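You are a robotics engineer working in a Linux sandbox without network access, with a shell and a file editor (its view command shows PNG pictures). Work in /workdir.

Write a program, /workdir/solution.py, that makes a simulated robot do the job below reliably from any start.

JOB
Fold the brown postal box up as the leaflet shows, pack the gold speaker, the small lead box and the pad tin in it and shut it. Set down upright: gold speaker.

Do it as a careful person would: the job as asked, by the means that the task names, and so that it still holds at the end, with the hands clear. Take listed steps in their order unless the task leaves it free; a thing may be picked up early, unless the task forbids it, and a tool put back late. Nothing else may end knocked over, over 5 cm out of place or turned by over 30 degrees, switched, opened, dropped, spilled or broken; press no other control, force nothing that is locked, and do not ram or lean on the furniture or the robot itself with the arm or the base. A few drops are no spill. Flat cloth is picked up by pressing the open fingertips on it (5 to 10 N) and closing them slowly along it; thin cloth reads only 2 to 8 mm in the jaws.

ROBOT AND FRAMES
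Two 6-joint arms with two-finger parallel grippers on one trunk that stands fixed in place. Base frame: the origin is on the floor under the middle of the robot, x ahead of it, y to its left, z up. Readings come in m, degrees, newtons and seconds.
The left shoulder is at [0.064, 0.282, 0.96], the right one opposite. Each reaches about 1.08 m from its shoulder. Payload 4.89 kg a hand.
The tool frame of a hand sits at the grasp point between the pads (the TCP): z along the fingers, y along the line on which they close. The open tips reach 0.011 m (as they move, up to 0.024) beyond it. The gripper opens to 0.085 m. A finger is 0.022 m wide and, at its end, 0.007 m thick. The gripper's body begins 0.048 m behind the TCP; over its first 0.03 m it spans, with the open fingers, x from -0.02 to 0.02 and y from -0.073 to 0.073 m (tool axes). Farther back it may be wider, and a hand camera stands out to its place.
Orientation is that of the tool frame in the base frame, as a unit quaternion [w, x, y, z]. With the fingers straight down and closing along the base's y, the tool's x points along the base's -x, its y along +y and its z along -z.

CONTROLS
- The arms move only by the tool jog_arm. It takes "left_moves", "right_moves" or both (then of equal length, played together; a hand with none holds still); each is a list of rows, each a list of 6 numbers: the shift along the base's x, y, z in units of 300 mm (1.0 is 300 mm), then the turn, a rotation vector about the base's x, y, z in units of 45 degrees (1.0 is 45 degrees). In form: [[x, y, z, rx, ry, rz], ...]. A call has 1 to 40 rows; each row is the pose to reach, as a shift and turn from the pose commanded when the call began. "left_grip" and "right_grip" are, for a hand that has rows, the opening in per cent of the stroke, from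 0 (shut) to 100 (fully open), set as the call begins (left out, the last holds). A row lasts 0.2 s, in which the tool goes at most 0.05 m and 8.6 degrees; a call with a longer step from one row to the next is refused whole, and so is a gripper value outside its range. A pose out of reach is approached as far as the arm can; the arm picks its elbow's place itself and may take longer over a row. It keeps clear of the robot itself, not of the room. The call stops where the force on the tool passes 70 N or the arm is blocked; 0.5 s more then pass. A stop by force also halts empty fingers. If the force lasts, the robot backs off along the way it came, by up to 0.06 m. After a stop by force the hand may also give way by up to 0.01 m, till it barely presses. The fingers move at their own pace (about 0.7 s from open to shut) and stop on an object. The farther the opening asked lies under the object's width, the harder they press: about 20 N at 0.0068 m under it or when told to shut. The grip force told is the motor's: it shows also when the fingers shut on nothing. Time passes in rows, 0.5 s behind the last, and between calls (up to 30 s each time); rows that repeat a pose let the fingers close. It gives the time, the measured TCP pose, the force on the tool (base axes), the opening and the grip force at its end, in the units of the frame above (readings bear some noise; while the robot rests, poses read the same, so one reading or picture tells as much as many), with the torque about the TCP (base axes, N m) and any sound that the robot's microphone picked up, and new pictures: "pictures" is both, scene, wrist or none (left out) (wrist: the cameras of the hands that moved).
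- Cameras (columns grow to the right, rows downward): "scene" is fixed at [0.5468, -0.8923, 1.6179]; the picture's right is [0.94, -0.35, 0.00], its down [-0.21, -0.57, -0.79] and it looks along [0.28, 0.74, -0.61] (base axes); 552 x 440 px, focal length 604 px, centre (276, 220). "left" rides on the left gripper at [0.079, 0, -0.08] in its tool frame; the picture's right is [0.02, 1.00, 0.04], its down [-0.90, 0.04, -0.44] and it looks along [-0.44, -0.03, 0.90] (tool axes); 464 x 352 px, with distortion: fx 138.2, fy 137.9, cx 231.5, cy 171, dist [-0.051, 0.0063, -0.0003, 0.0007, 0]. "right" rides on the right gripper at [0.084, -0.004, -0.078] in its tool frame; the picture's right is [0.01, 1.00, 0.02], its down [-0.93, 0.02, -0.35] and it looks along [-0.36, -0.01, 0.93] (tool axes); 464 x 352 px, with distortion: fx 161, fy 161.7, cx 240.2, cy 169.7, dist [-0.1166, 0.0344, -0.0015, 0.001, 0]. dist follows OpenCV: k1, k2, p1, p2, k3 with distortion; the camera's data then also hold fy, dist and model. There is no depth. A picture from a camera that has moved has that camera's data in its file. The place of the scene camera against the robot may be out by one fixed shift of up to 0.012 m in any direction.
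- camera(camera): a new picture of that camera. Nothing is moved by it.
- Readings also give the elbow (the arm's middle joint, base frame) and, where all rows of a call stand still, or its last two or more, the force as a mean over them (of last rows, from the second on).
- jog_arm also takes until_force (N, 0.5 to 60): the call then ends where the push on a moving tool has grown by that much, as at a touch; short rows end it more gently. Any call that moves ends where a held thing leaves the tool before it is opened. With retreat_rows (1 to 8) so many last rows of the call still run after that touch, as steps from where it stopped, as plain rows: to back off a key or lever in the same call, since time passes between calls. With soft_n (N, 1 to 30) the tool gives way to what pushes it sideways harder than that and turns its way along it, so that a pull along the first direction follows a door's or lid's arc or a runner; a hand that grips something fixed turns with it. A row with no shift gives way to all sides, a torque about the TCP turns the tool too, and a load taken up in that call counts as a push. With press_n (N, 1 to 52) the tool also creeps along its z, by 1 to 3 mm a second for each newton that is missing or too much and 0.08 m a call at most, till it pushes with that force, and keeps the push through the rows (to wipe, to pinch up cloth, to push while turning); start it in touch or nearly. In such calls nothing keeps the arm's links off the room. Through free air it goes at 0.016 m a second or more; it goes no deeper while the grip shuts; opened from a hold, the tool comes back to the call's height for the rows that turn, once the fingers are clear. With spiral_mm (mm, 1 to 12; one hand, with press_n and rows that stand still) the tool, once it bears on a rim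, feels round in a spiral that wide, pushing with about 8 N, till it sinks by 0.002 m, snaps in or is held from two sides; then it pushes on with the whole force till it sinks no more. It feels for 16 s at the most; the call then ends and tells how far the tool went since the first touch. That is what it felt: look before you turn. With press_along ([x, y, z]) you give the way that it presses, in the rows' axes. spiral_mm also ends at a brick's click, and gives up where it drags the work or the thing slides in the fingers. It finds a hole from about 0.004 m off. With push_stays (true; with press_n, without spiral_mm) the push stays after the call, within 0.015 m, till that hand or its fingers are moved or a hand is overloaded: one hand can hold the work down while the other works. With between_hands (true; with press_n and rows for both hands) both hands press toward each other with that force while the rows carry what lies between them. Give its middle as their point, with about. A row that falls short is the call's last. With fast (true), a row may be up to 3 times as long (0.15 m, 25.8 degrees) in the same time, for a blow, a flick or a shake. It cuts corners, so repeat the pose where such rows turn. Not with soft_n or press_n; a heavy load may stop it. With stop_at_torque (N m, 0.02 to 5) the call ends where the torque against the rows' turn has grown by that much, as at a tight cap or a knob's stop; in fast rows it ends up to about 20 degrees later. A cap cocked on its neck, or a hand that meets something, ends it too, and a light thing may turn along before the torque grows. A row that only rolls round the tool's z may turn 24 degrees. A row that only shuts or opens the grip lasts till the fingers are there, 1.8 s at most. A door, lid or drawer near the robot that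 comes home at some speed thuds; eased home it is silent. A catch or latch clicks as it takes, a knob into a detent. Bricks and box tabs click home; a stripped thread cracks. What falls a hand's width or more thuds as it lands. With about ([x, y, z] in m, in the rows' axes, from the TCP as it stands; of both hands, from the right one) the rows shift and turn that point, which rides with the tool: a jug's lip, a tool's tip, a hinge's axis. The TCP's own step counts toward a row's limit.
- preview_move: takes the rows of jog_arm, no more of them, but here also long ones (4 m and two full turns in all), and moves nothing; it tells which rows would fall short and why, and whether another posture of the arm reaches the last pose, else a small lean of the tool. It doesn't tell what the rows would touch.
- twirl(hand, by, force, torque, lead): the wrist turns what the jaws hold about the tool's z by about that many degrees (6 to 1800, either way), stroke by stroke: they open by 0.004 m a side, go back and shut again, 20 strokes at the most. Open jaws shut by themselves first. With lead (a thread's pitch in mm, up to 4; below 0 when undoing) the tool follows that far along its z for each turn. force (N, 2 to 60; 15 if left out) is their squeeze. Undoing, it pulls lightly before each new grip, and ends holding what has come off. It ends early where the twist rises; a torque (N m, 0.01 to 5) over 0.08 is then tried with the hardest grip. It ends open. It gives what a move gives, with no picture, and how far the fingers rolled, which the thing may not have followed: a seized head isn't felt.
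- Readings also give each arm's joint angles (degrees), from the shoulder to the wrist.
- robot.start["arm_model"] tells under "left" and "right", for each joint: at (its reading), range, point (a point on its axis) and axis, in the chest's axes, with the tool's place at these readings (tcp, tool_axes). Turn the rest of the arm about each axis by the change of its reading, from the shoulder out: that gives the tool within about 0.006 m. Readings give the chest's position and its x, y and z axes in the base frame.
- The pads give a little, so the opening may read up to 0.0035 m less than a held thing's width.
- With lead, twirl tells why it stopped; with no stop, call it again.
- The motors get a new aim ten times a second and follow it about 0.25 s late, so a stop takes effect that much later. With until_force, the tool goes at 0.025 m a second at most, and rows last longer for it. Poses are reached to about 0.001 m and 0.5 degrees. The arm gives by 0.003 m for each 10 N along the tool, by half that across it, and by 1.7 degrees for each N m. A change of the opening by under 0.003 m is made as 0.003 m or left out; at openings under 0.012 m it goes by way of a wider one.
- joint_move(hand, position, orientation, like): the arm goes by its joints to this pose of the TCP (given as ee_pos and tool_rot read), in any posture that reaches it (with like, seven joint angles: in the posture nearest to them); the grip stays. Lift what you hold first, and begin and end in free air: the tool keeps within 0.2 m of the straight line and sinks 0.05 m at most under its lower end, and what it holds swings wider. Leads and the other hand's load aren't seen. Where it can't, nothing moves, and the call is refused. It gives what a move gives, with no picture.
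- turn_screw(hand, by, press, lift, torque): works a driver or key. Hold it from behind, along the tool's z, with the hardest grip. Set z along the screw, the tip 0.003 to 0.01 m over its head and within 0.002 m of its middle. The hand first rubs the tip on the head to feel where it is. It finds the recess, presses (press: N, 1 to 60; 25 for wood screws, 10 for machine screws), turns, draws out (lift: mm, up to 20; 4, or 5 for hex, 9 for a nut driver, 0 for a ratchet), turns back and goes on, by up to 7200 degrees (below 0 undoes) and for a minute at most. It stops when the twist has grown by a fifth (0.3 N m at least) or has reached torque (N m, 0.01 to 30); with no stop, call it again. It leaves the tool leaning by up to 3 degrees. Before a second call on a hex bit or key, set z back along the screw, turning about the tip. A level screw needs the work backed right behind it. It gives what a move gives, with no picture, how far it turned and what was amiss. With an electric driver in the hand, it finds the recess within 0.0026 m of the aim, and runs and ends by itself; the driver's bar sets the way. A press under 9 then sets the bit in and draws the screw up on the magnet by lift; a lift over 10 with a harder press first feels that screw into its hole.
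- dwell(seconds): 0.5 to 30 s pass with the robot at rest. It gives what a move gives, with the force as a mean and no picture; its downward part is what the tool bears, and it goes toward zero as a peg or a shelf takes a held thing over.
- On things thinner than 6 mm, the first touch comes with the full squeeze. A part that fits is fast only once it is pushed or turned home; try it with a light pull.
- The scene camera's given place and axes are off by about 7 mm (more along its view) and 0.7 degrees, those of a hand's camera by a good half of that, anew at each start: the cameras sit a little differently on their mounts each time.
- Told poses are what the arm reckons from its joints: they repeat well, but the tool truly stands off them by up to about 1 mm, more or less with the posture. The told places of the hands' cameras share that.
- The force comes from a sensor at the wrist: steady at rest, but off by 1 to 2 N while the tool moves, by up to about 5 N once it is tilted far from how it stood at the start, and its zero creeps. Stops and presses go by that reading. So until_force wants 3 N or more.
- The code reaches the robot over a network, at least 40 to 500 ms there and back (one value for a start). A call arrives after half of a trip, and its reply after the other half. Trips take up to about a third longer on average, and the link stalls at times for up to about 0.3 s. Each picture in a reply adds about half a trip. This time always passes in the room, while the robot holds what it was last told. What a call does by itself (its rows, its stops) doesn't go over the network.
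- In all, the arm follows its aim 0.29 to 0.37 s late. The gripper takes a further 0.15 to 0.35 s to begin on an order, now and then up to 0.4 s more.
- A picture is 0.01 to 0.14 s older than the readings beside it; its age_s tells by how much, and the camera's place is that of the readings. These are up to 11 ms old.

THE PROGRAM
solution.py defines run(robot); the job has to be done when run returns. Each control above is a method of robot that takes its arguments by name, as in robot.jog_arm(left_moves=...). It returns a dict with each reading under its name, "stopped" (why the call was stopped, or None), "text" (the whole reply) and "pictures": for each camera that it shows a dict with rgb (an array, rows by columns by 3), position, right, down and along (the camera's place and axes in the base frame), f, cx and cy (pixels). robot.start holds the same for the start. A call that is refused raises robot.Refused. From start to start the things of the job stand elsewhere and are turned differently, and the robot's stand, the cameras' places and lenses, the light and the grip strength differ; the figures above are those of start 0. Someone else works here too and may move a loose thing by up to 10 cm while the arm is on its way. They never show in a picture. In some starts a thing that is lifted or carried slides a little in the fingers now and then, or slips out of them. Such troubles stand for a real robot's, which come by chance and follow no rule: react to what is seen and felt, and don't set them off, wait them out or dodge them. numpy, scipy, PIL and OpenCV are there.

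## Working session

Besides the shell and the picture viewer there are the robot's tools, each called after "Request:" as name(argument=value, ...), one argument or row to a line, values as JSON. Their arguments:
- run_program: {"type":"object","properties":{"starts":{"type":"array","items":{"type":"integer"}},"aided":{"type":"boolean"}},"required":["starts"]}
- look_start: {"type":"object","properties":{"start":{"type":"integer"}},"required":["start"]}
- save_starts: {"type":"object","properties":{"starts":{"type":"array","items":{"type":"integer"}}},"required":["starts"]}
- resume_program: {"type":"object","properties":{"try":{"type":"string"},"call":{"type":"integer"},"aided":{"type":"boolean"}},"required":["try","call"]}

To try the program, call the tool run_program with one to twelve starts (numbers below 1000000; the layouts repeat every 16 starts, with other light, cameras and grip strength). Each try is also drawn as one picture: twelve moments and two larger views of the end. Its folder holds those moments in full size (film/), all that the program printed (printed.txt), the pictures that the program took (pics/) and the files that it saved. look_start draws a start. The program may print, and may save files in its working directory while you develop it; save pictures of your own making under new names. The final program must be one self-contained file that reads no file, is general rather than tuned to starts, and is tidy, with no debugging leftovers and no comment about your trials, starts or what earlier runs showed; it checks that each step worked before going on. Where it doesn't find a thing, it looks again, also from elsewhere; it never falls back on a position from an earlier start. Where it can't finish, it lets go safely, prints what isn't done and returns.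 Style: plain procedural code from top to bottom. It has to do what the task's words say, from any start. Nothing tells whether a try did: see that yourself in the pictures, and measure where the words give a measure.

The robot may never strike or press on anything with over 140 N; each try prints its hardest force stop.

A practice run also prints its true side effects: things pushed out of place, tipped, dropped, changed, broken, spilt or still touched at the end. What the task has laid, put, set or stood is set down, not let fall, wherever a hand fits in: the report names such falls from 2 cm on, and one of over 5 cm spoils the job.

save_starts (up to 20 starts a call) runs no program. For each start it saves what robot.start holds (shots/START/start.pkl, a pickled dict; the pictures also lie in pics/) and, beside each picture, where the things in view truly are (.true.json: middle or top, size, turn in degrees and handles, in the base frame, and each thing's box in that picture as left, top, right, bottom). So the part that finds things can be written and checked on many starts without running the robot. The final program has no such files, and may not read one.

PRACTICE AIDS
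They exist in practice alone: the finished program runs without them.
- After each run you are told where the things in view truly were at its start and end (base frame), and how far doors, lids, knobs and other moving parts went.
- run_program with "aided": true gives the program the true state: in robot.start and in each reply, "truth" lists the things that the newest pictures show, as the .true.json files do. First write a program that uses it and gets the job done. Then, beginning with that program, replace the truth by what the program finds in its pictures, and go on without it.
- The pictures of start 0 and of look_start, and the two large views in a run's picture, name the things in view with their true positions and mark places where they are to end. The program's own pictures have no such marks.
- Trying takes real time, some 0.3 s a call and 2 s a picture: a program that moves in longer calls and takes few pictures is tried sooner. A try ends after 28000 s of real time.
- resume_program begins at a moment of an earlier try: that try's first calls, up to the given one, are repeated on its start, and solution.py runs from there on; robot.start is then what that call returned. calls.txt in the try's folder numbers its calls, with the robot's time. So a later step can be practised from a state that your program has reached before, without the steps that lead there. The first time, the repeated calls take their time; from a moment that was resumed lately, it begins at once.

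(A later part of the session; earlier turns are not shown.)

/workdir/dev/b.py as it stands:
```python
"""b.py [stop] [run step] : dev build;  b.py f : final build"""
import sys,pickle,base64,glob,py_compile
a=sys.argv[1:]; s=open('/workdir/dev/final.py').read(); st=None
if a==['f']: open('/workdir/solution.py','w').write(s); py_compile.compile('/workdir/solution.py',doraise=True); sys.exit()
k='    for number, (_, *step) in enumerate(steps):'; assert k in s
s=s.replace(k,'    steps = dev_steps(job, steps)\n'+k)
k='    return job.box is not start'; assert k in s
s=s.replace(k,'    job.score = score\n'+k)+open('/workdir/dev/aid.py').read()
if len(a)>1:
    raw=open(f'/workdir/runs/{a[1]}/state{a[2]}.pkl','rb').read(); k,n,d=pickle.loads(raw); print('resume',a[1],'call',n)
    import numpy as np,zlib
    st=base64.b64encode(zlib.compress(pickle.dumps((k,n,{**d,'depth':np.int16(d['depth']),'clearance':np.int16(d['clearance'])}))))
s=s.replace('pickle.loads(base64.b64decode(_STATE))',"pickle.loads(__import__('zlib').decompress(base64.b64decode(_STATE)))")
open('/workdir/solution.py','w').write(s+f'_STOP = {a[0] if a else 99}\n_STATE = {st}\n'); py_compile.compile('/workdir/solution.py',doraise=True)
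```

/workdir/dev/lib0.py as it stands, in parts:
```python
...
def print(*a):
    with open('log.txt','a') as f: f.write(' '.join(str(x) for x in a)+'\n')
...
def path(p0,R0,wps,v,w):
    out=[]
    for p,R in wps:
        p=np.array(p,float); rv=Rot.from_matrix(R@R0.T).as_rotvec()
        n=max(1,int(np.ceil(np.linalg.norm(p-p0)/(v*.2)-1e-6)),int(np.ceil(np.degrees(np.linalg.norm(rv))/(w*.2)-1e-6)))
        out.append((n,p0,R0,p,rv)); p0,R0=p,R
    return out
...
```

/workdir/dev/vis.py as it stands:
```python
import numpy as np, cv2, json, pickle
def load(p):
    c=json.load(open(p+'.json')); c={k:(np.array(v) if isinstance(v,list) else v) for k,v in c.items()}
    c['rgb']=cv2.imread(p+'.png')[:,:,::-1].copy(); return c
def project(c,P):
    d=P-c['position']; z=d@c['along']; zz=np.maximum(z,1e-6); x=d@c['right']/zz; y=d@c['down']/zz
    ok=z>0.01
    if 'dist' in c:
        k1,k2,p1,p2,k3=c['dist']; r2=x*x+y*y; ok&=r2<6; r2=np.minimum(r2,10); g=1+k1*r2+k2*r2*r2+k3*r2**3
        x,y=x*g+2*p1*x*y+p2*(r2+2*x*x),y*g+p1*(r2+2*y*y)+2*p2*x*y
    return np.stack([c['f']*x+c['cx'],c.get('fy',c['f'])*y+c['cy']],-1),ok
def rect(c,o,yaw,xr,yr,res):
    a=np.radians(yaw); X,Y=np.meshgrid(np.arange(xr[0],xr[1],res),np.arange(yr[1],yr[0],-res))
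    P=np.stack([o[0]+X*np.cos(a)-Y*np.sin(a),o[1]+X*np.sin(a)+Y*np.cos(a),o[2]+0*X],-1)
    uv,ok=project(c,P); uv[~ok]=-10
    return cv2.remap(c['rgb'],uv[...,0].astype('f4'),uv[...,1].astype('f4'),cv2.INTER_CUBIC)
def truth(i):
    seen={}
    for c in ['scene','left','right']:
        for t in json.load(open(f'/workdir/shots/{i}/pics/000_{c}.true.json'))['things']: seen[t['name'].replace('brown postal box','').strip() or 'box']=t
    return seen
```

Request:
run_program(
  starts=[96,99,101,103,104,105,107,108,109,111],
)

```text
start 96: the program ran to its end; ended at 811 s after 328 calls; force stops 0; side effects: none; picture: runs/054_start96/film.png
truly, at the start (base frame, m): brown postal box middle [0.802, 0.245, 0.74], turned -25.0 degrees; gold speaker middle [0.851, -0.245, 0.768], turned 43.0 degrees; brown postal box inside top [0.803, 0.247, 0.741], turned -25.0 degrees; small lead box middle [0.845, -0.144, 0.758], turned -14.0 degrees; pad tin middle [0.846, -0.035, 0.755], turned 138.0 degrees; brown postal box left front ear middle [0.651, 0.217, 0.74], turned to -0.0 degrees (shut 90.0, open 0.0); brown postal box left side middle [0.689, 0.298, 0.74], turned to -0.0 degrees (shut 90.0, open 0.0); brown postal box left back ear middle [0.727, 0.38, 0.74], turned to 0.0 degrees (shut 90.0, open 0.0); order tray middle [0.852, -0.139, 0.745], turned 177.0 degrees; brown postal box wall top middle [0.748, 0.129, 0.74], turned to 0.0 degrees (shut 90.0, open 0.0); brown postal box front wall middle [0.762, 0.16, 0.74], turned to -0.0 degrees (shut 90.0, open 0.0); brown postal box inner wall middle [0.734, 0.099, 0.74], turned to 0.0 degrees (shut 90.0, open 0.0)
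truly, at the end (base frame, m): brown postal box wall top middle [0.737, 0.058, 0.801], turned to 90.5 degrees (shut 90.0, open 0.0); brown postal box lid middle [0.74, 0.126, 0.798], turned to 94.0 degrees (shut 90.0, open 0.0); brown postal box front wall middle [0.737, 0.054, 0.77], turned to 89.5 degrees (shut 90.0, open 0.0); brown postal box inner wall middle [0.738, 0.061, 0.771], turned to 88.9 degrees (shut 90.0, open 0.0); brown postal box lid flap middle [0.738, 0.066, 0.77], turned to 85.8 degrees (shut 90.0, open 0.0); brown postal box right side middle [0.835, 0.115, 0.77], turned to 89.7 degrees (shut 90.0, open 0.0); brown postal box left lid wing middle [0.652, 0.127, 0.776], turned to 95.9 degrees (shut 90.0, open 0.0); brown postal box left side middle [0.645, 0.122, 0.77], turned to 89.6 degrees (shut 90.0, open 0.0); brown postal box back wall middle [0.742, 0.184, 0.77], turned to 88.1 degrees (shut 90.0, open 0.0); order tray middle [0.853, -0.142, 0.745], turned 177.0 degrees
truly, parts that move: brown postal box left front ear turns from 90 (shut) to 0 (open) degrees: -0 at the start, -70.6 to 153.7 on the way, 89.6 at the end; brown postal box left side turns from 90 (shut) to 0 (open) degrees: -0 at the start, -0.1 to 158.8 on the way, 89.6 at the end; brown postal box left back ear turns from 90 (shut) to 0 (open) degrees: 0 at the start, -70.4 to 152.3 on the way, 89.5 at the end; brown postal box wall top turns from 90 (shut) to 0 (open) degrees: 0 at the start, -0.2 to 95.5 on the way, 90.5 at the end; brown postal box front wall turns from 90 (shut) to 0 (open) degrees: -0 at the start, -0.5 to 90.4 on the way, 89.5 at the end; brown postal box inner wall turns from 90 (shut) to 0 (open) degrees: 0 at the start, 0 to 108.8 on the way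, 88.9 at the end; brown postal box left lid wing turns from 90 (shut) to 0 (open) degrees: 0 at the start, 0 to 172 on the way, 95.9 at the end; brown postal box lid flap turns from 90 (shut) to 0 (open) degrees: -0 at the start, -17.9 to 110.5 on the way, 85.8 at the end

start 99: the program ran to its end; ended at 701 s after 316 calls; force stops 0; side effects: none; picture: runs/054_start99/film.png
truly, at the start (base frame, m): brown postal box middle [0.506, 0.142, 0.738], turned -58.0 degrees; gold speaker middle [0.364, -0.133, 0.766], turned -70.0 degrees; brown postal box inside top [0.507, 0.143, 0.74], turned -58.0 degrees; small lead box middle [0.436, -0.16, 0.756], turned 12.0 degrees; pad tin middle [0.523, -0.15, 0.752], turned 6.0 degrees; brown postal box lid middle [0.661, 0.239, 0.738], turned to -0.0 degrees (shut 90.0, open 0.0); brown postal box back wall middle [0.586, 0.192, 0.738], turned to -0.0 degrees (shut 90.0, open 0.0); brown postal box left lid wing middle [0.601, 0.341, 0.738], turned to 0.0 degrees (shut 90.0, open 0.0); brown postal box left back ear middle [0.514, 0.301, 0.738], turned to 0.0 degrees (shut 90.0, open 0.0); brown postal box lid flap middle [0.733, 0.284, 0.738], turned to -0.0 degrees (shut 90.0, open 0.0); brown postal box right lid wing middle [0.726, 0.14, 0.738], turned to 0.0 degrees (shut 90.0, open 0.0); brown postal box left side middle [0.436, 0.253, 0.738], turned to -0.0 degrees (shut 90.0, open 0.0); brown postal box right back ear middle [0.652, 0.079, 0.738], turned to 0.0 degrees (shut 90.0, open 0.0); order tray middle [0.43, -0.149, 0.743], turned 77.0 degrees; brown postal box right side middle [0.575, 0.031, 0.738], turned to -0.0 degrees (shut 90.0, open 0.0); postal box leaflet middle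 [0.922, 0.173, 0.87], turned -101.0 degrees
truly, at the end (base frame, m): brown postal box wall top middle [0.555, 0.108, 0.797], turned to 90.3 degrees (shut 90.0, open 0.0); brown postal box lid middle [0.558, 0.177, 0.794], turned to 94.6 degrees (shut 90.0, open 0.0); brown postal box front wall middle [0.555, 0.105, 0.768], turned to 89.5 degrees (shut 90.0, open 0.0); brown postal box inner wall middle [0.555, 0.112, 0.768], turned to 89.0 degrees (shut 90.0, open 0.0); brown postal box lid flap middle [0.555, 0.116, 0.767], turned to 85.3 degrees (shut 90.0, open 0.0); brown postal box right side middle [0.659, 0.165, 0.768], turned to 89.7 degrees (shut 90.0, open 0.0); brown postal box back wall middle [0.56, 0.235, 0.768], turned to 88.0 degrees (shut 90.0, open 0.0); brown postal box left lid wing middle [0.463, 0.179, 0.773], turned to 96.0 degrees (shut 90.0, open 0.0); brown postal box left side middle [0.456, 0.174, 0.768], turned to 89.7 degrees (shut 90.0, open 0.0); order tray middle [0.43, -0.15, 0.743], turned 77.0 degrees; postal box leaflet middle [0.922, 0.173, 0.87], turned -101.0 degrees; spray bottle middle [0.839, -0.209, 0.872], turned -8.0 degrees
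truly, parts that move: brown postal box lid turns from 90 (shut) to 0 (open) degrees: -0 at the start, -0.2 to 94.6 on the way, 94.6 at the end; brown postal box back wall turns from 90 (shut) to 0 (open) degrees: -0 at the start, -1 to 90.5 on the way, 88 at the end; brown postal box left lid wing turns from 90 (shut) to 0 (open) degrees: 0 at the start, 0 to 172 on the way, 96 at the end; brown postal box left back ear turns from 90 (shut) to 0 (open) degrees: 0 at the start, -70.3 to 153.2 on the way, 89.5 at the end; brown postal box lid flap turns from 90 (shut) to 0 (open) degrees: -0 at the start, -17.9 to 109 on the way, 85.3 at the end; brown postal box right lid wing turns from 90 (shut) to 0 (open) degrees: 0 at the start, 0 to 172 on the way, 96 at the end; brown postal box left side turns from 90 (shut) to 0 (open) degrees: -0 at the start, -0 to 158.7 on the way, 89.7 at the end; brown postal box right back ear turns from 90 (shut) to 0 (open) degrees: 0 at the start, -68.7 to 153.2 on the way, 89.5 at the end

start 101: the program ran to its end; ended at 701 s after 319 calls; force stops 0; side effects: none; picture: runs/054_start101/film.png
truly, at the start (base frame, m): brown postal box middle [0.449, 0.295, 0.733], turned -7.0 degrees; gold speaker middle [0.37, -0.054, 0.76], turned 20.0 degrees; brown postal box inside top [0.449, 0.296, 0.734], turned -7.0 degrees; small lead box middle [0.472, -0.065, 0.75], turned 177.0 degrees; pad tin middle [0.534, -0.055, 0.748], turned -69.0 degrees; brown postal box lid middle [0.472, 0.484, 0.733], turned to -0.0 degrees (shut 90.0, open 0.0); brown postal box back wall middle [0.461, 0.392, 0.733], turned to -0.0 degrees (shut 90.0, open 0.0); brown postal box right lid wing middle [0.589, 0.473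, 0.733], turned to 0.0 degrees (shut 90.0, open 0.0); brown postal box right back ear middle [0.59, 0.37, 0.733], turned to 0.0 degrees (shut 90.0, open 0.0); brown postal box lid flap middle [0.482, 0.571, 0.733], turned to -0.0 degrees (shut 90.0, open 0.0); order tray middle [0.463, -0.051, 0.737], turned 84.0 degrees; brown postal box left lid wing middle [0.355, 0.501, 0.733], turned to 0.0 degrees (shut 90.0, open 0.0); brown postal box right side middle [0.579, 0.279, 0.733], turned to -0.0 degrees (shut 90.0, open 0.0); brown postal box left back ear middle [0.33, 0.401, 0.733], turned to 0.0 degrees (shut 90.0, open 0.0); brown postal box left side middle [0.318, 0.31, 0.733], turned to -0.0 degrees (shut 90.0, open 0.0); brown postal box front wall middle [0.437, 0.197, 0.733], turned to -0.0 degrees (shut 90.0, open 0.0)
truly, at the end (base frame, m): brown postal box wall top middle [0.513, 0.227, 0.797], turned to 90.3 degrees (shut 90.0, open 0.0); brown postal box lid middle [0.515, 0.297, 0.795], turned to 94.0 degrees (shut 90.0, open 0.0); brown postal box front wall middle [0.513, 0.224, 0.765], turned to 89.6 degrees (shut 90.0, open 0.0); brown postal box inner wall middle [0.513, 0.231, 0.765], turned to 89.1 degrees (shut 90.0, open 0.0); brown postal box lid flap middle [0.513, 0.236, 0.765], turned to 85.9 degrees (shut 90.0, open 0.0); brown postal box right side middle [0.614, 0.287, 0.765], turned to 89.6 degrees (shut 90.0, open 0.0); brown postal box left lid wing middle [0.423, 0.298, 0.771], turned to 96.2 degrees (shut 90.0, open 0.0); brown postal box back wall middle [0.517, 0.357, 0.765], turned to 88.3 degrees (shut 90.0, open 0.0); brown postal box left side middle [0.416, 0.293, 0.765], turned to 89.6 degrees (shut 90.0, open 0.0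); postal box leaflet middle [0.835, 0.329, 0.864], turned -89.0 degrees; order tray middle [0.463, -0.052, 0.737], turned 84.0 degrees
truly, parts that move: brown postal box lid turns from 90 (shut) to 0 (open) degrees: -0 at the start, -0.5 to 94 on the way, 94 at the end; brown postal box back wall turns from 90 (shut) to 0 (open) degrees: -0 at the start, -1.2 to 90.4 on the way, 88.3 at the end; brown postal box right lid wing turns from 90 (shut) to 0 (open) degrees: 0 at the start, 0 to 172 on the way, 96.1 at the end; brown postal box right back ear turns from 90 (shut) to 0 (open) degrees: 0 at the start, -70.9 to 155.3 on the way, 89.5 at the end; brown postal box lid flap turns from 90 (shut) to 0 (open) degrees: -0 at the start, -19 to 114 on the way, 85.9 at the end; brown postal box left lid wing turns from 90 (shut) to 0 (open) degrees: 0 at the start, 0 to 172 on the way, 96.2 at the end; brown postal box right side turns from 90 (shut) to 0 (open) degrees: -0 at the start, -0 to 159 on the way, 89.6 at the end; brown postal box left back ear turns from 90 (shut) to 0 (open) degrees: 0 at the start, -72.2 to 156.3 on the way, 89.5 at the end

start 103: the program ran to its end; ended at 780 s after 342 calls; force stops 0; side effects: none; picture: runs/054_start103/film.png
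truly, at the start (base frame, m): brown postal box middle [0.567, 0.203, 0.734], turned -160.0 degrees; gold speaker middle [0.42, -0.053, 0.762], turned 83.0 degrees; brown postal box inside top [0.568, 0.202, 0.736], turned -160.0 degrees; small lead box middle [0.419, -0.131, 0.752], turned -157.0 degrees; pad tin middle [0.476, -0.195, 0.75], turned -88.0 degrees; order tray middle [0.442, -0.134, 0.739], turned 24.0 degrees; brown postal box left front ear middle [0.651, 0.336, 0.734], turned to -0.0 degrees (shut 90.0, open 0.0); brown postal box wall top middle [0.521, 0.332, 0.734], turned to 0.0 degrees (shut 90.0, open 0.0); brown postal box front wall middle [0.532, 0.299, 0.734], turned to -0.0 degrees (shut 90.0, open 0.0); brown postal box right lid wing middle [0.532, -0.025, 0.734], turned to 0.0 degrees (shut 90.0, open 0.0); brown postal box inner wall middle [0.509, 0.364, 0.734], turned to 0.0 degrees (shut 90.0, open 0.0); brown postal box lid flap middle [0.667, -0.07, 0.734], turned to -0.0 degrees (shut 90.0, open 0.0); brown postal box left side middle [0.684, 0.246, 0.734], turned to -0.0 degrees (shut 90.0, open 0.0); brown postal box lid middle [0.636, 0.017, 0.734], turned to -0.0 degrees (shut 90.0, open 0.0); brown postal box right front ear middle [0.418, 0.251, 0.734], turned to -0.0 degrees (shut 90.0, open 0.0); brown postal box right back ear middle [0.484, 0.07, 0.734], turned to 0.0 degrees (shut 90.0, open 0.0)
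truly, at the end (base frame, m): brown postal box wall top middle [0.606, 0.114, 0.797], turned to 87.1 degrees (shut 90.0, open 0.0); brown postal box lid middle [0.608, 0.188, 0.795], turned to 94.0 degrees (shut 90.0, open 0.0); brown postal box front wall middle [0.606, 0.111, 0.766], turned to 89.6 degrees (shut 90.0, open 0.0); brown postal box inner wall middle [0.607, 0.118, 0.767], turned to 92.2 degrees (shut 90.0, open 0.0); brown postal box lid flap middle [0.607, 0.122, 0.765], turned to 85.9 degrees (shut 90.0, open 0.0); brown postal box right side middle [0.701, 0.18, 0.766], turned to 89.6 degrees (shut 90.0, open 0.0); brown postal box left lid wing middle [0.521, 0.187, 0.772], turned to 95.4 degrees (shut 90.0, open 0.0); brown postal box back wall middle [0.609, 0.253, 0.766], turned to 88.1 degrees (shut 90.0, open 0.0); brown postal box left side middle [0.514, 0.183, 0.766], turned to 89.6 degrees (shut 90.0, open 0.0); postal box leaflet middle [0.935, 0.066, 0.866], turned -104.0 degrees; order tray middle [0.442, -0.135, 0.739], turned 24.0 degrees
truly, parts that move: brown postal box left front ear turns from 90 (shut) to 0 (open) degrees: -0 at the start, -70.8 to 153.6 on the way, 89.6 at the end; brown postal box wall top turns from 90 (shut) to 0 (open) degrees: 0 at the start, -0.2 to 92.5 on the way, 87.1 at the end; brown postal box front wall turns from 90 (shut) to 0 (open) degrees: -0 at the start, -0 to 90.4 on the way, 89.6 at the end; brown postal box right lid wing turns from 90 (shut) to 0 (open) degrees: 0 at the start, 0 to 172 on the way, 95.5 at the end; brown postal box inner wall turns from 90 (shut) to 0 (open) degrees: 0 at the start, 0 to 121.4 on the way, 92.2 at the end; brown postal box lid flap turns from 90 (shut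) to 0 (open) degrees: -0 at the start, -20.1 to 108.2 on the way, 85.9 at the end; brown postal box left side turns from 90 (shut) to 0 (open) degrees: -0 at the start, -0 to 158.9 on the way, 89.6 at the end; brown postal box lid turns from 90 (shut) to 0 (open) degrees: -0 at the start, -0 to 94 on the way, 94 at the end

start 104: the program ran to its end; ended at 746 s after 328 calls; force stops 0; side effects: none; picture: runs/054_start104/film.png
truly, at the start (base frame, m): brown postal box middle [0.692, 0.125, 0.75], turned -83.0 degrees; gold speaker middle [0.824, -0.157, 0.778], turned -170.0 degrees; brown postal box inside top [0.694, 0.125, 0.752], turned -83.0 degrees; small lead box middle [0.974, -0.098, 0.768], turned 101.0 degrees; pad tin middle [0.876, -0.127, 0.765], turned 27.0 degrees; brown postal box inner wall middle [0.53, 0.106, 0.75], turned to -0.0 degrees (shut 90.0, open 0.0); brown postal box wall top middle [0.562, 0.11, 0.75], turned to -0.0 degrees (shut 90.0, open 0.0); brown postal box front wall middle [0.595, 0.114, 0.75], turned to -0.0 degrees (shut 90.0, open 0.0); brown postal box left front ear middle [0.582, 0.245, 0.75], turned to -0.0 degrees (shut 90.0, open 0.0); brown postal box left side middle [0.677, 0.257, 0.75], turned to -0.0 degrees (shut 90.0, open 0.0); brown postal box right front ear middle [0.613, -0.017, 0.75], turned to -0.0 degrees (shut 90.0, open 0.0); brown postal box right side middle [0.708, -0.006, 0.75], turned to -0.0 degrees (shut 90.0, open 0.0); brown postal box left back ear middle [0.769, 0.267, 0.75], turned to 0.0 degrees (shut 90.0, open 0.0); brown postal box back wall middle [0.789, 0.137, 0.75], turned to -0.0 degrees (shut 90.0, open 0.0); brown postal box right back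 ear middle [0.8, 0.005, 0.75], turned to 0.0 degrees (shut 90.0, open 0.0); brown postal box lid middle [0.88, 0.147, 0.75], turned to -0.0 degrees (shut 90.0, open 0.0)
truly, at the end (base frame, m): brown postal box middle [0.658, 0.145, 0.75], turned -2.0 degrees; brown postal box wall top middle [0.655, 0.081, 0.81], turned to 85.9 degrees (shut 90.0, open 0.0); brown postal box lid middle [0.658, 0.152, 0.809], turned to 93.3 degrees (shut 90.0, open 0.0); brown postal box front wall middle [0.655, 0.077, 0.78], turned to 89.5 degrees (shut 90.0, open 0.0); brown postal box inner wall middle [0.656, 0.085, 0.781], turned to 93.4 degrees (shut 90.0, open 0.0); brown postal box lid flap middle [0.656, 0.089, 0.782], turned to 86.5 degrees (shut 90.0, open 0.0); brown postal box right side middle [0.76, 0.141, 0.78], turned to 89.6 degrees (shut 90.0, open 0.0); brown postal box back wall middle [0.66, 0.213, 0.78], turned to 88.0 degrees (shut 90.0, open 0.0); brown postal box left lid wing middle [0.563, 0.153, 0.787], turned to 96.2 degrees (shut 90.0, open 0.0); brown postal box left side middle [0.555, 0.149, 0.78], turned to 89.6 degrees (shut 90.0, open 0.0); order tray middle [0.902, -0.131, 0.754], turned 100.0 degrees
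truly, parts that move: brown postal box inner wall turns from 90 (shut) to 0 (open) degrees: -0 at the start, -0 to 119.6 on the way, 93.4 at the end; brown postal box wall top turns from 90 (shut) to 0 (open) degrees: -0 at the start, -0.2 to 92.8 on the way, 85.9 at the end; brown postal box front wall turns from 90 (shut) to 0 (open) degrees: -0 at the start, -1.1 to 90.4 on the way, 89.5 at the end; brown postal box left front ear turns from 90 (shut) to 0 (open) degrees: -0 at the start, -68.6 to 152.8 on the way, 89.6 at the end; brown postal box left side turns from 90 (shut) to 0 (open) degrees: -0 at the start, -0 to 158.1 on the way, 89.6 at the end; brown postal box right front ear turns from 90 (shut) to 0 (open) degrees: -0 at the start, -68.4 to 152.4 on the way, 89.6 at the end; brown postal box right side turns from 90 (shut) to 0 (open) degrees: -0 at the start, -0 to 158.1 on the way, 89.6 at the end; brown postal box left back ear turns from 90 (shut) to 0 (open) degrees: 0 at the start, -68.3 to 152.9 on the way, 89.5 at the end

start 105: the program ran to its end; ended at 713 s after 324 calls; force stops 0; side effects: none; picture: runs/054_start105/film.png
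truly, at the start (base frame, m): brown postal box middle [0.786, 0.164, 0.739], turned -10.0 degrees; gold speaker middle [0.879, -0.179, 0.767], turned -98.0 degrees; brown postal box inside top [0.786, 0.166, 0.741], turned -10.0 degrees; small lead box middle [0.933, -0.116, 0.757], turned -118.0 degrees; pad tin middle [0.983, -0.054, 0.753], turned 111.0 degrees; brown postal box left lid wing middle [0.704, 0.369, 0.739], turned to 0.0 degrees (shut 90.0, open 0.0); brown postal box left back ear middle [0.676, 0.276, 0.739], turned to 0.0 degrees (shut 90.0, open 0.0); brown postal box lid middle [0.817, 0.347, 0.739], turned to -0.0 degrees (shut 90.0, open 0.0); brown postal box back wall middle [0.802, 0.258, 0.739], turned to -0.0 degrees (shut 90.0, open 0.0); brown postal box left side middle [0.66, 0.186, 0.739], turned to -0.0 degrees (shut 90.0, open 0.0); brown postal box lid flap middle [0.831, 0.431, 0.739], turned to -0.0 degrees (shut 90.0, open 0.0); brown postal box left front ear middle [0.645, 0.095, 0.739], turned to -0.0 degrees (shut 90.0, open 0.0); brown postal box right lid wing middle [0.931, 0.33, 0.739], turned to 0.0 degrees (shut 90.0, open 0.0); brown postal box right back ear middle [0.927, 0.233, 0.739], turned to 0.0 degrees (shut 90.0, open 0.0); spray bottle middle [0.828, -0.432, 0.873], turned -143.0 degrees; brown postal box front wall middle [0.77, 0.071, 0.739], turned to -0.0 degrees (shut 90.0, open 0.0)
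truly, at the end (base frame, m): brown postal box wall top middle [0.737, 0.058, 0.798], turned to 90.1 degrees (shut 90.0, open 0.0); brown postal box lid middle [0.74, 0.127, 0.795], turned to 94.4 degrees (shut 90.0, open 0.0); brown postal box front wall middle [0.736, 0.055, 0.769], turned to 89.5 degrees (shut 90.0, open 0.0); brown postal box inner wall middle [0.737, 0.062, 0.769], turned to 89.2 degrees (shut 90.0, open 0.0); brown postal box lid flap middle [0.737, 0.066, 0.768], turned to 85.4 degrees (shut 90.0, open 0.0); brown postal box right side middle [0.838, 0.115, 0.769], turned to 89.7 degrees (shut 90.0, open 0.0); brown postal box back wall middle [0.743, 0.187, 0.769], turned to 88.0 degrees (shut 90.0, open 0.0); brown postal box left side middle [0.642, 0.126, 0.769], turned to 89.7 degrees (shut 90.0, open 0.0); order tray middle [0.939, -0.141, 0.744], turned 142.0 degrees
truly, parts that move: brown postal box left lid wing turns from 90 (shut) to 0 (open) degrees: 0 at the start, 0 to 172 on the way, 95.6 at the end; brown postal box left back ear turns from 90 (shut) to 0 (open) degrees: 0 at the start, -69.5 to 153.8 on the way, 89.5 at the end; brown postal box lid turns from 90 (shut) to 0 (open) degrees: -0 at the start, -0.1 to 94.4 on the way, 94.4 at the end; brown postal box back wall turns from 90 (shut) to 0 (open) degrees: -0 at the start, -0.8 to 90.5 on the way, 88 at the end; brown postal box left side turns from 90 (shut) to 0 (open) degrees: -0 at the start, -0 to 158.4 on the way, 89.7 at the end; brown postal box lid flap turns from 90 (shut) to 0 (open) degrees: -0 at the start, -18.2 to 108.7 on the way, 85.4 at the end; brown postal box left front ear turns from 90 (shut) to 0 (open) degrees: -0 at the start, -70 to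 151.8 on the way, 89.6 at the end; brown postal box right lid wing turns from 90 (shut) to 0 (open) degrees: 0 at the start, 0 to 172 on the way, 96 at the end

start 107: the program ran to its end; ended at 570 s after 259 calls; force stops 0; side effects: none; picture: runs/054_start107/film.png
truly, at the start (base frame, m): brown postal box middle [0.488, 0.158, 0.738], turned -129.0 degrees; gold speaker middle [0.538, -0.166, 0.764], turned -14.0 degrees; brown postal box inside top [0.489, 0.157, 0.739], turned -129.0 degrees; small lead box middle [0.479, -0.152, 0.755], turned 77.0 degrees; pad tin middle [0.415, -0.103, 0.752], turned 130.0 degrees; brown postal box left side middle [0.571, 0.262, 0.738], turned to 0.0 degrees (shut 90.0, open 0.0); spray bottle middle [0.61, -0.425, 0.871], turned -81.0 degrees; brown postal box left back ear middle [0.644, 0.204, 0.738], turned to 0.0 degrees (shut 90.0, open 0.0); brown postal box left front ear middle [0.496, 0.322, 0.738], turned to -0.0 degrees (shut 90.0, open 0.0); order tray middle [0.476, -0.136, 0.742], turned -123.0 degrees; brown postal box left lid wing middle [0.712, 0.134, 0.738], turned to 0.0 degrees (shut 90.0, open 0.0); brown postal box back wall middle [0.563, 0.098, 0.738], turned to -0.0 degrees (shut 90.0, open 0.0); brown postal box right lid wing middle [0.562, -0.055, 0.738], turned to 0.0 degrees (shut 90.0, open 0.0); brown postal box front wall middle [0.412, 0.218, 0.738], turned to -0.0 degrees (shut 90.0, open 0.0); brown postal box wall top middle [0.387, 0.239, 0.738], turned to 0.0 degrees (shut 90.0, open 0.0); brown postal box lid middle [0.635, 0.041, 0.738], turned to -0.0 degrees (shut 90.0, open 0.0)
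truly, at the end (base frame, m): brown postal box middle [0.564, 0.181, 0.738], turned -2.0 degrees; gold speaker middle [0.538, -0.166, 0.764], turned -14.0 degrees; brown postal box inside top [0.564, 0.183, 0.739], turned -2.0 degrees; small lead box middle [0.479, -0.152, 0.755], turned 77.0 degrees; pad tin middle [0.415, -0.103, 0.752], turned 130.0 degrees; brown postal box right front ear middle [0.637, 0.11, 0.769], turned to 80.4 degrees (shut 90.0, open 0.0); brown postal box left front ear middle [0.488, 0.115, 0.768], turned to 81.0 degrees (shut 90.0, open 0.0); brown postal box inner wall middle [0.559, 0.021, 0.746], turned to 8.9 degrees (shut 90.0, open 0.0); brown postal box front wall middle [0.561, 0.085, 0.738], turned to 0.1 degrees (shut 90.0, open 0.0); brown postal box wall top middle [0.56, 0.052, 0.738], turned to 6.6 degrees (shut 90.0, open 0.0); brown postal box right side middle [0.67, 0.178, 0.767], turned to 86.7 degrees (shut 90.0, open 0.0); brown postal box lid middle [0.571, 0.369, 0.738], turned to 0.0 degrees (shut 90.0, open 0.0); brown postal box lid flap middle [0.573, 0.456, 0.738], turned to 0.0 degrees (shut 90.0, open 0.0); brown postal box right lid wing middle [0.691, 0.368, 0.738], turned to 0.0 degrees (shut 90.0, open 0.0); brown postal box right back ear middle [0.643, 0.247, 0.768], turned to 82.6 degrees (shut 90.0, open 0.0); brown postal box back wall middle [0.568, 0.278, 0.738], turned to -0.0 degrees (shut 90.0, open 0.0)
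truly, parts that move: brown postal box left side turns from 90 (shut) to 0 (open) degrees: 0 at the start, 0 to 158.6 on the way, 87.2 at the end; brown postal box left back ear turns from 90 (shut) to 0 (open) degrees: 0 at the start, -69.9 to 152.6 on the way, 82.2 at the end; brown postal box left front ear turns from 90 (shut) to 0 (open) degrees: -0 at the start, -69.9 to 151.8 on the way, 81 at the end; brown postal box left lid wing turns from 90 (shut) to 0 (open) degrees: 0 at the start, 0 to 0 on the way, 0 at the end; brown postal box back wall turns from 90 (shut) to 0 (open) degrees: -0 at the start, -0.8 to 0.1 on the way, -0 at the end; brown postal box right lid wing turns from 90 (shut) to 0 (open) degrees: 0 at the start, 0 to 0 on the way, 0 at the end; brown postal box front wall turns from 90 (shut) to 0 (open) degrees: -0 at the start, -0.3 to 4.5 on the way, 0.1 at the end; brown postal box wall top turns from 90 (shut) to 0 (open) degrees: 0 at the start, -0.2 to 20.2 on the way, 6.6 at the end
Not done: roll and lock the front wall, raise the back wall, fold the lid's wings and flap, stand the box on its floor, pack the gold speaker, pack the small lead box, pack the pad tin, shut the lid

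start 108: the program ran to its end; ended at 725 s after 328 calls; force stops 0; side effects: none; picture: runs/054_start108/film.png
truly, at the start (base frame, m): brown postal box middle [0.417, 0.247, 0.732], turned -96.0 degrees; gold speaker middle [0.583, -0.041, 0.76], turned -23.0 degrees; brown postal box inside top [0.419, 0.247, 0.733], turned -96.0 degrees; small lead box middle [0.484, -0.028, 0.75], turned -69.0 degrees; pad tin middle [0.433, -0.064, 0.747], turned -59.0 degrees; brown postal box left back ear middle [0.518, 0.359, 0.732], turned to 0.0 degrees (shut 90.0, open 0.0); brown postal box left lid wing middle [0.61, 0.337, 0.732], turned to 0.0 degrees (shut 90.0, open 0.0); brown postal box back wall middle [0.509, 0.237, 0.732], turned to -0.0 degrees (shut 90.0, open 0.0); brown postal box lid middle [0.595, 0.228, 0.732], turned to -0.0 degrees (shut 90.0, open 0.0); order tray middle [0.499, -0.04, 0.737], turned -71.0 degrees; brown postal box left side middle [0.43, 0.369, 0.732], turned to -0.0 degrees (shut 90.0, open 0.0); brown postal box lid flap middle [0.677, 0.219, 0.732], turned to -0.0 degrees (shut 90.0, open 0.0); brown postal box left front ear middle [0.343, 0.378, 0.732], turned to -0.0 degrees (shut 90.0, open 0.0); brown postal box right back ear middle [0.492, 0.116, 0.732], turned to 0.0 degrees (shut 90.0, open 0.0); brown postal box right lid wing middle [0.586, 0.118, 0.732], turned to 0.0 degrees (shut 90.0, open 0.0); brown postal box front wall middle [0.326, 0.257, 0.732], turned to -0.0 degrees (shut 90.0, open 0.0)
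truly, at the end (base frame, m): brown postal box wall top middle [0.527, 0.247, 0.791], turned to 90.1 degrees (shut 90.0, open 0.0); brown postal box lid middle [0.529, 0.313, 0.789], turned to 93.8 degrees (shut 90.0, open 0.0); brown postal box front wall middle [0.527, 0.244, 0.762], turned to 89.5 degrees (shut 90.0, open 0.0); brown postal box inner wall middle [0.527, 0.251, 0.762], turned to 89.2 degrees (shut 90.0, open 0.0); brown postal box lid flap middle [0.527, 0.255, 0.762], turned to 86.1 degrees (shut 90.0, open 0.0); brown postal box right side middle [0.622, 0.304, 0.762], turned to 89.8 degrees (shut 90.0, open 0.0); brown postal box left side middle [0.436, 0.309, 0.762], turned to 89.6 degrees (shut 90.0, open 0.0); brown postal box back wall middle [0.531, 0.37, 0.762], turned to 88.0 degrees (shut 90.0, open 0.0); order tray middle [0.499, -0.04, 0.737], turned -71.0 degrees; postal box leaflet middle [0.898, 0.344, 0.863], turned -101.0 degrees
truly, parts that move: brown postal box left back ear turns from 90 (shut) to 0 (open) degrees: 0 at the start, -70.4 to 152.9 on the way, 89.5 at the end; brown postal box left lid wing turns from 90 (shut) to 0 (open) degrees: 0 at the start, 0 to 172 on the way, 95.2 at the end; brown postal box back wall turns from 90 (shut) to 0 (open) degrees: -0 at the start, -1 to 90.5 on the way, 88 at the end; brown postal box lid turns from 90 (shut) to 0 (open) degrees: -0 at the start, -0.1 to 93.8 on the way, 93.8 at the end; brown postal box left side turns from 90 (shut) to 0 (open) degrees: -0 at the start, -0 to 158.7 on the way, 89.6 at the end; brown postal box lid flap turns from 90 (shut) to 0 (open) degrees: -0 at the start, -18.6 to 109.5 on the way, 86.1 at the end; brown postal box left front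 ear turns from 90 (shut) to 0 (open) degrees: -0 at the start, -70.6 to 152.6 on the way, 89.6 at the end; brown postal box right back ear turns from 90 (shut) to 0 (open) degrees: 0 at the start, -69.5 to 153.6 on the way, 89.5 at the end

start 109: the program ran to its end; ended at 675 s after 311 calls; force stops 0; side effects: none; picture: runs/054_start109/film.png
truly, at the start (base frame, m): brown postal box middle [0.471, 0.124, 0.735], turned 1.0 degrees; gold speaker middle [0.519, -0.324, 0.762], turned 175.0 degrees; brown postal box inside top [0.471, 0.126, 0.737], turned 1.0 degrees; small lead box middle [0.567, -0.264, 0.752], turned 167.0 degrees; pad tin middle [0.578, -0.16, 0.749], turned 141.0 degrees; order tray middle [0.559, -0.258, 0.739], turned 168.0 degrees; spray bottle middle [0.705, -0.524, 0.869], turned -171.0 degrees; brown postal box back wall middle [0.47, 0.225, 0.735], turned to -0.0 degrees (shut 90.0, open 0.0); brown postal box right back ear middle [0.605, 0.222, 0.735], turned to 0.0 degrees (shut 90.0, open 0.0); brown postal box right side middle [0.607, 0.126, 0.735], turned to -0.0 degrees (shut 90.0, open 0.0); brown postal box lid middle [0.468, 0.32, 0.735], turned to -0.0 degrees (shut 90.0, open 0.0); brown postal box right lid wing middle [0.591, 0.325, 0.735], turned to 0.0 degrees (shut 90.0, open 0.0); brown postal box front wall middle [0.473, 0.024, 0.735], turned to -0.0 degrees (shut 90.0, open 0.0); brown postal box right front ear middle [0.608, 0.028, 0.735], turned to -0.0 degrees (shut 90.0, open 0.0); brown postal box left back ear middle [0.335, 0.218, 0.735], turned to 0.0 degrees (shut 90.0, open 0.0); brown postal box left side middle [0.336, 0.122, 0.735], turned to -0.0 degrees (shut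 90.0, open 0.0)
truly, at the end (base frame, m): brown postal box wall top middle [0.549, 0.107, 0.796], turned to 88.3 degrees (shut 90.0, open 0.0); brown postal box lid middle [0.549, 0.18, 0.795], turned to 92.6 degrees (shut 90.0, open 0.0); brown postal box lid flap middle [0.549, 0.115, 0.769], turned to 87.2 degrees (shut 90.0, open 0.0); brown postal box front wall middle [0.549, 0.103, 0.766], turned to 89.5 degrees (shut 90.0, open 0.0); brown postal box inner wall middle [0.549, 0.11, 0.766], turned to 91.0 degrees (shut 90.0, open 0.0); brown postal box right side middle [0.654, 0.174, 0.766], turned to 89.4 degrees (shut 90.0, open 0.0); brown postal box left lid wing middle [0.45, 0.177, 0.773], turned to 95.6 degrees (shut 90.0, open 0.0); brown postal box back wall middle [0.548, 0.244, 0.766], turned to 88.0 degrees (shut 90.0, open 0.0); brown postal box left side middle [0.443, 0.173, 0.766], turned to 89.4 degrees (shut 90.0, open 0.0); postal box leaflet middle [0.903, 0.044, 0.866], turned -82.0 degrees; order tray middle [0.559, -0.259, 0.739], turned 168.0 degrees
truly, parts that move: brown postal box back wall turns from 90 (shut) to 0 (open) degrees: -0 at the start, -1.1 to 90.4 on the way, 88 at the end; brown postal box right back ear turns from 90 (shut) to 0 (open) degrees: 0 at the start, -68.7 to 153.9 on the way, 89.5 at the end; brown postal box right side turns from 90 (shut) to 0 (open) degrees: -0 at the start, -0 to 158.3 on the way, 89.4 at the end; brown postal box lid turns from 90 (shut) to 0 (open) degrees: -0 at the start, -0.2 to 92.6 on the way, 92.6 at the end; brown postal box right lid wing turns from 90 (shut) to 0 (open) degrees: 0 at the start, 0 to 172 on the way, 95.4 at the end; brown postal box front wall turns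 from 90 (shut) to 0 (open) degrees: -0 at the start, -0.5 to 90.7 on the way, 89.5 at the end; brown postal box right front ear turns from 90 (shut) to 0 (open) degrees: -0 at the start, -69 to 154.1 on the way, 89.6 at the end; brown postal box left back ear turns from 90 (shut) to 0 (open) degrees: 0 at the start, -72.2 to 153.9 on the way, 89.5 at the end

start 111: the program ran to its end; ended at 870 s after 334 calls; force stops 0; side effects: none; picture: runs/054_start111/film.png
truly, at the start (base frame, m): brown postal box middle [0.505, 0.265, 0.734], turned -64.0 degrees; gold speaker middle [0.596, -0.143, 0.76], turned -105.0 degrees; brown postal box inside top [0.507, 0.266, 0.735], turned -64.0 degrees; small lead box middle [0.566, -0.072, 0.751], turned 71.0 degrees; pad tin middle [0.562, 0.006, 0.749], turned -163.0 degrees; spray bottle middle [0.832, -0.267, 0.867], turned -165.0 degrees; brown postal box left lid wing middle [0.632, 0.455, 0.734], turned to 0.0 degrees (shut 90.0, open 0.0); brown postal box left back ear middle [0.533, 0.421, 0.734], turned to 0.0 degrees (shut 90.0, open 0.0); order tray middle [0.581, -0.087, 0.738], turned -170.0 degrees; brown postal box lid middle [0.68, 0.35, 0.734], turned to -0.0 degrees (shut 90.0, open 0.0); brown postal box lid flap middle [0.76, 0.39, 0.734], turned to -0.0 degrees (shut 90.0, open 0.0); brown postal box back wall middle [0.595, 0.309, 0.734], turned to -0.0 degrees (shut 90.0, open 0.0); brown postal box left side middle [0.449, 0.38, 0.734], turned to -0.0 degrees (shut 90.0, open 0.0); brown postal box right lid wing middle [0.733, 0.249, 0.734], turned to 0.0 degrees (shut 90.0, open 0.0); brown postal box right back ear middle [0.646, 0.191, 0.734], turned to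 0.0 degrees (shut 90.0, open 0.0); brown postal box left front ear middle [0.365, 0.339, 0.734], turned to -0.0 degrees (shut 90.0, open 0.0)
truly, at the end (base frame, m): brown postal box wall top middle [0.547, 0.217, 0.797], turned to 90.1 degrees (shut 90.0, open 0.0); brown postal box lid middle [0.549, 0.288, 0.795], turned to 94.4 degrees (shut 90.0, open 0.0); brown postal box front wall middle [0.547, 0.214, 0.766], turned to 89.6 degrees (shut 90.0, open 0.0); brown postal box inner wall middle [0.547, 0.221, 0.766], turned to 89.3 degrees (shut 90.0, open 0.0); brown postal box lid flap middle [0.547, 0.225, 0.764], turned to 85.4 degrees (shut 90.0, open 0.0); brown postal box right side middle [0.645, 0.279, 0.766], turned to 89.8 degrees (shut 90.0, open 0.0); brown postal box left lid wing middle [0.46, 0.289, 0.771], turned to 97.1 degrees (shut 90.0, open 0.0); brown postal box back wall middle [0.551, 0.35, 0.766], turned to 88.2 degrees (shut 90.0, open 0.0); brown postal box left side middle [0.452, 0.284, 0.766], turned to 89.7 degrees (shut 90.0, open 0.0); order tray middle [0.581, -0.088, 0.738], turned -170.0 degrees; postal box leaflet middle [0.982, 0.147, 0.865], turned -97.0 degrees
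truly, parts that move: brown postal box left lid wing turns from 90 (shut) to 0 (open) degrees: 0 at the start, 0 to 172 on the way, 97.1 at the end; brown postal box left back ear turns from 90 (shut) to 0 (open) degrees: 0 at the start, -71.8 to 155 on the way, 89.5 at the end; brown postal box lid turns from 90 (shut) to 0 (open) degrees: -0 at the start, -0.6 to 94.4 on the way, 94.4 at the end; brown postal box lid flap turns from 90 (shut) to 0 (open) degrees: -0 at the start, -18.7 to 111.4 on the way, 85.4 at the end; brown postal box back wall turns from 90 (shut) to 0 (open) degrees: -0 at the start, -1.2 to 90.4 on the way, 88.2 at the end; brown postal box left side turns from 90 (shut) to 0 (open) degrees: -0 at the start, -0 to 159.3 on the way, 89.7 at the end; brown postal box right lid wing turns from 90 (shut) to 0 (open) degrees: 0 at the start, 0 to 172 on the way, 97.2 at the end; brown postal box right back ear turns from 90 (shut) to 0 (open) degrees: 0 at the start, -68.9 to 157.4 on the way, 89.5 at the end
```

```bash
cd /workdir; python3 - <<'E'
import sys; sys.path.insert(0,'/workdir/dev')
import vis
for i in range(16):
    t=vis.truth(i); k=[n for n in t if 'leaflet' in n]
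    if k: print(i,t[k[0]]['centre'][:2],t[k[0]].get('yaw'),t[k[0]]['size'] if i==7 else '',end=' | ')
E
python3 dev/b.py 5
```

```text
3 [0.922, 0.173] -101.0  | 11 [0.917, 0.176] -93.0  | 12 [0.898, 0.344] -101.0  | 14 [0.865, 0.26] -86.0  | 
```

Request:
run_program(
  starts=[107],
  aided=true,
)

```text
start 107: the program ran to its end; ended at 364 s after 160 calls; force stops 0; side effects: the hand isn't clear of post box; picture: runs/055_start107/film.png
truly, at the start (base frame, m): brown postal box middle [0.488, 0.158, 0.738], turned -129.0 degrees; gold speaker middle [0.538, -0.166, 0.764], turned -14.0 degrees; brown postal box inside top [0.489, 0.157, 0.739], turned -129.0 degrees; small lead box middle [0.479, -0.152, 0.755], turned 77.0 degrees; pad tin middle [0.415, -0.103, 0.752], turned 130.0 degrees; brown postal box left side middle [0.571, 0.262, 0.738], turned to 0.0 degrees (shut 90.0, open 0.0); spray bottle middle [0.61, -0.425, 0.871], turned -81.0 degrees; brown postal box left back ear middle [0.644, 0.204, 0.738], turned to 0.0 degrees (shut 90.0, open 0.0); brown postal box left front ear middle [0.496, 0.322, 0.738], turned to -0.0 degrees (shut 90.0, open 0.0); order tray middle [0.476, -0.136, 0.742], turned -123.0 degrees; brown postal box left lid wing middle [0.712, 0.134, 0.738], turned to 0.0 degrees (shut 90.0, open 0.0); brown postal box back wall middle [0.563, 0.098, 0.738], turned to -0.0 degrees (shut 90.0, open 0.0); brown postal box right lid wing middle [0.562, -0.055, 0.738], turned to 0.0 degrees (shut 90.0, open 0.0); brown postal box front wall middle [0.412, 0.218, 0.738], turned to -0.0 degrees (shut 90.0, open 0.0); brown postal box wall top middle [0.387, 0.239, 0.738], turned to 0.0 degrees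 (shut 90.0, open 0.0); brown postal box lid middle [0.635, 0.041, 0.738], turned to -0.0 degrees (shut 90.0, open 0.0)
truly, at the end (base frame, m): brown postal box middle [0.563, 0.178, 0.738], turned -2.0 degrees; gold speaker middle [0.538, -0.166, 0.764], turned -14.0 degrees; brown postal box inside top [0.563, 0.18, 0.739], turned -2.0 degrees; small lead box middle [0.479, -0.152, 0.755], turned 77.0 degrees; pad tin middle [0.415, -0.103, 0.752], turned 130.0 degrees; brown postal box front wall middle [0.561, 0.11, 0.767], turned to 89.5 degrees (shut 90.0, open 0.0); brown postal box inner wall middle [0.561, 0.118, 0.767], turned to 84.4 degrees (shut 90.0, open 0.0); brown postal box wall top middle [0.561, 0.114, 0.796], turned to 94.9 degrees (shut 90.0, open 0.0); brown postal box right front ear middle [0.634, 0.111, 0.767], turned to 89.6 degrees (shut 90.0, open 0.0); brown postal box left front ear middle [0.488, 0.117, 0.767], turned to 89.6 degrees (shut 90.0, open 0.0); brown postal box left side middle [0.459, 0.182, 0.767], turned to 89.9 degrees (shut 90.0, open 0.0); brown postal box right side middle [0.668, 0.174, 0.767], turned to 89.8 degrees (shut 90.0, open 0.0); brown postal box left back ear middle [0.491, 0.248, 0.767], turned to 82.3 degrees (shut 90.0, open 0.0); brown postal box right back ear middle [0.641, 0.243, 0.767], turned to 82.2 degrees (shut 90.0, open 0.0); brown postal box back wall middle [0.567, 0.274, 0.738], turned to -0.1 degrees (shut 90.0, open 0.0); brown postal box lid middle [0.571, 0.366, 0.738], turned to 0.1 degrees (shut 90.0, open 0.0)
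truly, parts that move: brown postal box left side turns from 90 (shut) to 0 (open) degrees: 0 at the start, 0 to 158.6 on the way, 89.9 at the end; brown postal box left back ear turns from 90 (shut) to 0 (open) degrees: 0 at the start, -69.9 to 152.3 on the way, 82.3 at the end; brown postal box left front ear turns from 90 (shut) to 0 (open) degrees: -0 at the start, -70 to 151.6 on the way, 89.6 at the end; brown postal box left lid wing turns from 90 (shut) to 0 (open) degrees: 0 at the start, 0 to 0 on the way, 0 at the end; brown postal box back wall turns from 90 (shut) to 0 (open) degrees: -0 at the start, -0.5 to 0.1 on the way, -0.1 at the end; brown postal box right lid wing turns from 90 (shut) to 0 (open) degrees: 0 at the start, 0 to 0 on the way, 0 at the end; brown postal box front wall turns from 90 (shut) to 0 (open) degrees: -0 at the start, -0.3 to 90 on the way, 89.5 at the end; brown postal box wall top turns from 90 (shut) to 0 (open) degrees: 0 at the start, -0.2 to 97.5 on the way, 94.9 at the end
```

```bash
cd /workdir && python3 dev/l.py 055 4 4 h | cut -c1-330 | head -8; grep -E "^# fit_box [0-9]+ .* [0-9.]+ [0-9.]+ [0-9.]+$" runs/055_start107/log.txt | tail -1; awk 'NR>=108 && NR<=175 {printf "%s:%.1f%s ", $1, $2-p, ($4=="camera"?"C":""); } {p=$2}' runs/054_start107/calls.txt; ls runs/054_start107/film runs/054_start103/film | tr '\n' ' '
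```

```text
##### 055_start107
== 4 roll and lock the front wall call 119
122 hold_down 282.9 L r [3,-2,32]
123 press 284.6 L [-10,-1,30] e[0,1,10] r [4,-2,30]
124 hold_down 285.5 L [6,0,27] e[4,1,10] r [3,-2,31] > [-3,-1,-1,0.7] ns87 rs86 nfe81 rfe83 #F 172 [-0,-1,-1,-0.1] 78,81,88,82,85,87 #S 0.67 #d4
129 press 296.9 l [1,-1,28] R [-2,-2,9] e[0,0,3]
130 lift_edge 298.0 l [1,-1,28] R [-2,-3,6]
# fit_box 1921 [-0,0,-1,0.3] 209.1 133.7 58.1
108:1.5 109:6.4 110:1.8 111:1.1 112:2.5 113:2.2 114:1.5 115:1.3 116:3.8 117:6.5 118:2.0 119:1.5 120:3.3 121:6.6 122:1.9 123:1.5 124:3.8 125:1.1 126:1.7 127:0.9 128:1.8 129:5.5 130:0.1C 131:2.5 132:1.5 133:1.2 134:1.5 135:1.3 136:1.4 137:3.3 138:1.5 139:1.9 140:5.4 141:2.3 142:1.9 143:3.9 144:1.7 145:4.7 146:1.6 147:2.0 148:1.2 149:1.5 150:1.6 151:1.9 152:1.9 153:1.9 154:2.4 155:6.4 156:0.1C 157:0.1C 158:3.2 159:1.1 160:1.8 161:0.9 162:5.5 163:0.1C 164:2.6 165:1.5 166:1.1 167:1.5 168:1.4 169:1.3 170:1.3 171:3.3 172:1.6 173:1.9 174:5.3 175:2.5 runs/054_start103/film: 00_0s.png 01_30s.png 02_61s.png 03_110s.png 04_145s.png 05_187s.png 06_233s.png 07_301s.png 08_379s.png 09_527s.png 10_657s.png 11_780s.png  runs/054_start107/film: 00_0s.png 01_28s.png 02_57s.png 03_86s.png 04_114s.png 05_144s.png 06_186s.png 07_237s.png 08_297s.png 09_375s.png 10_466s.png 11_570s.png 
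```

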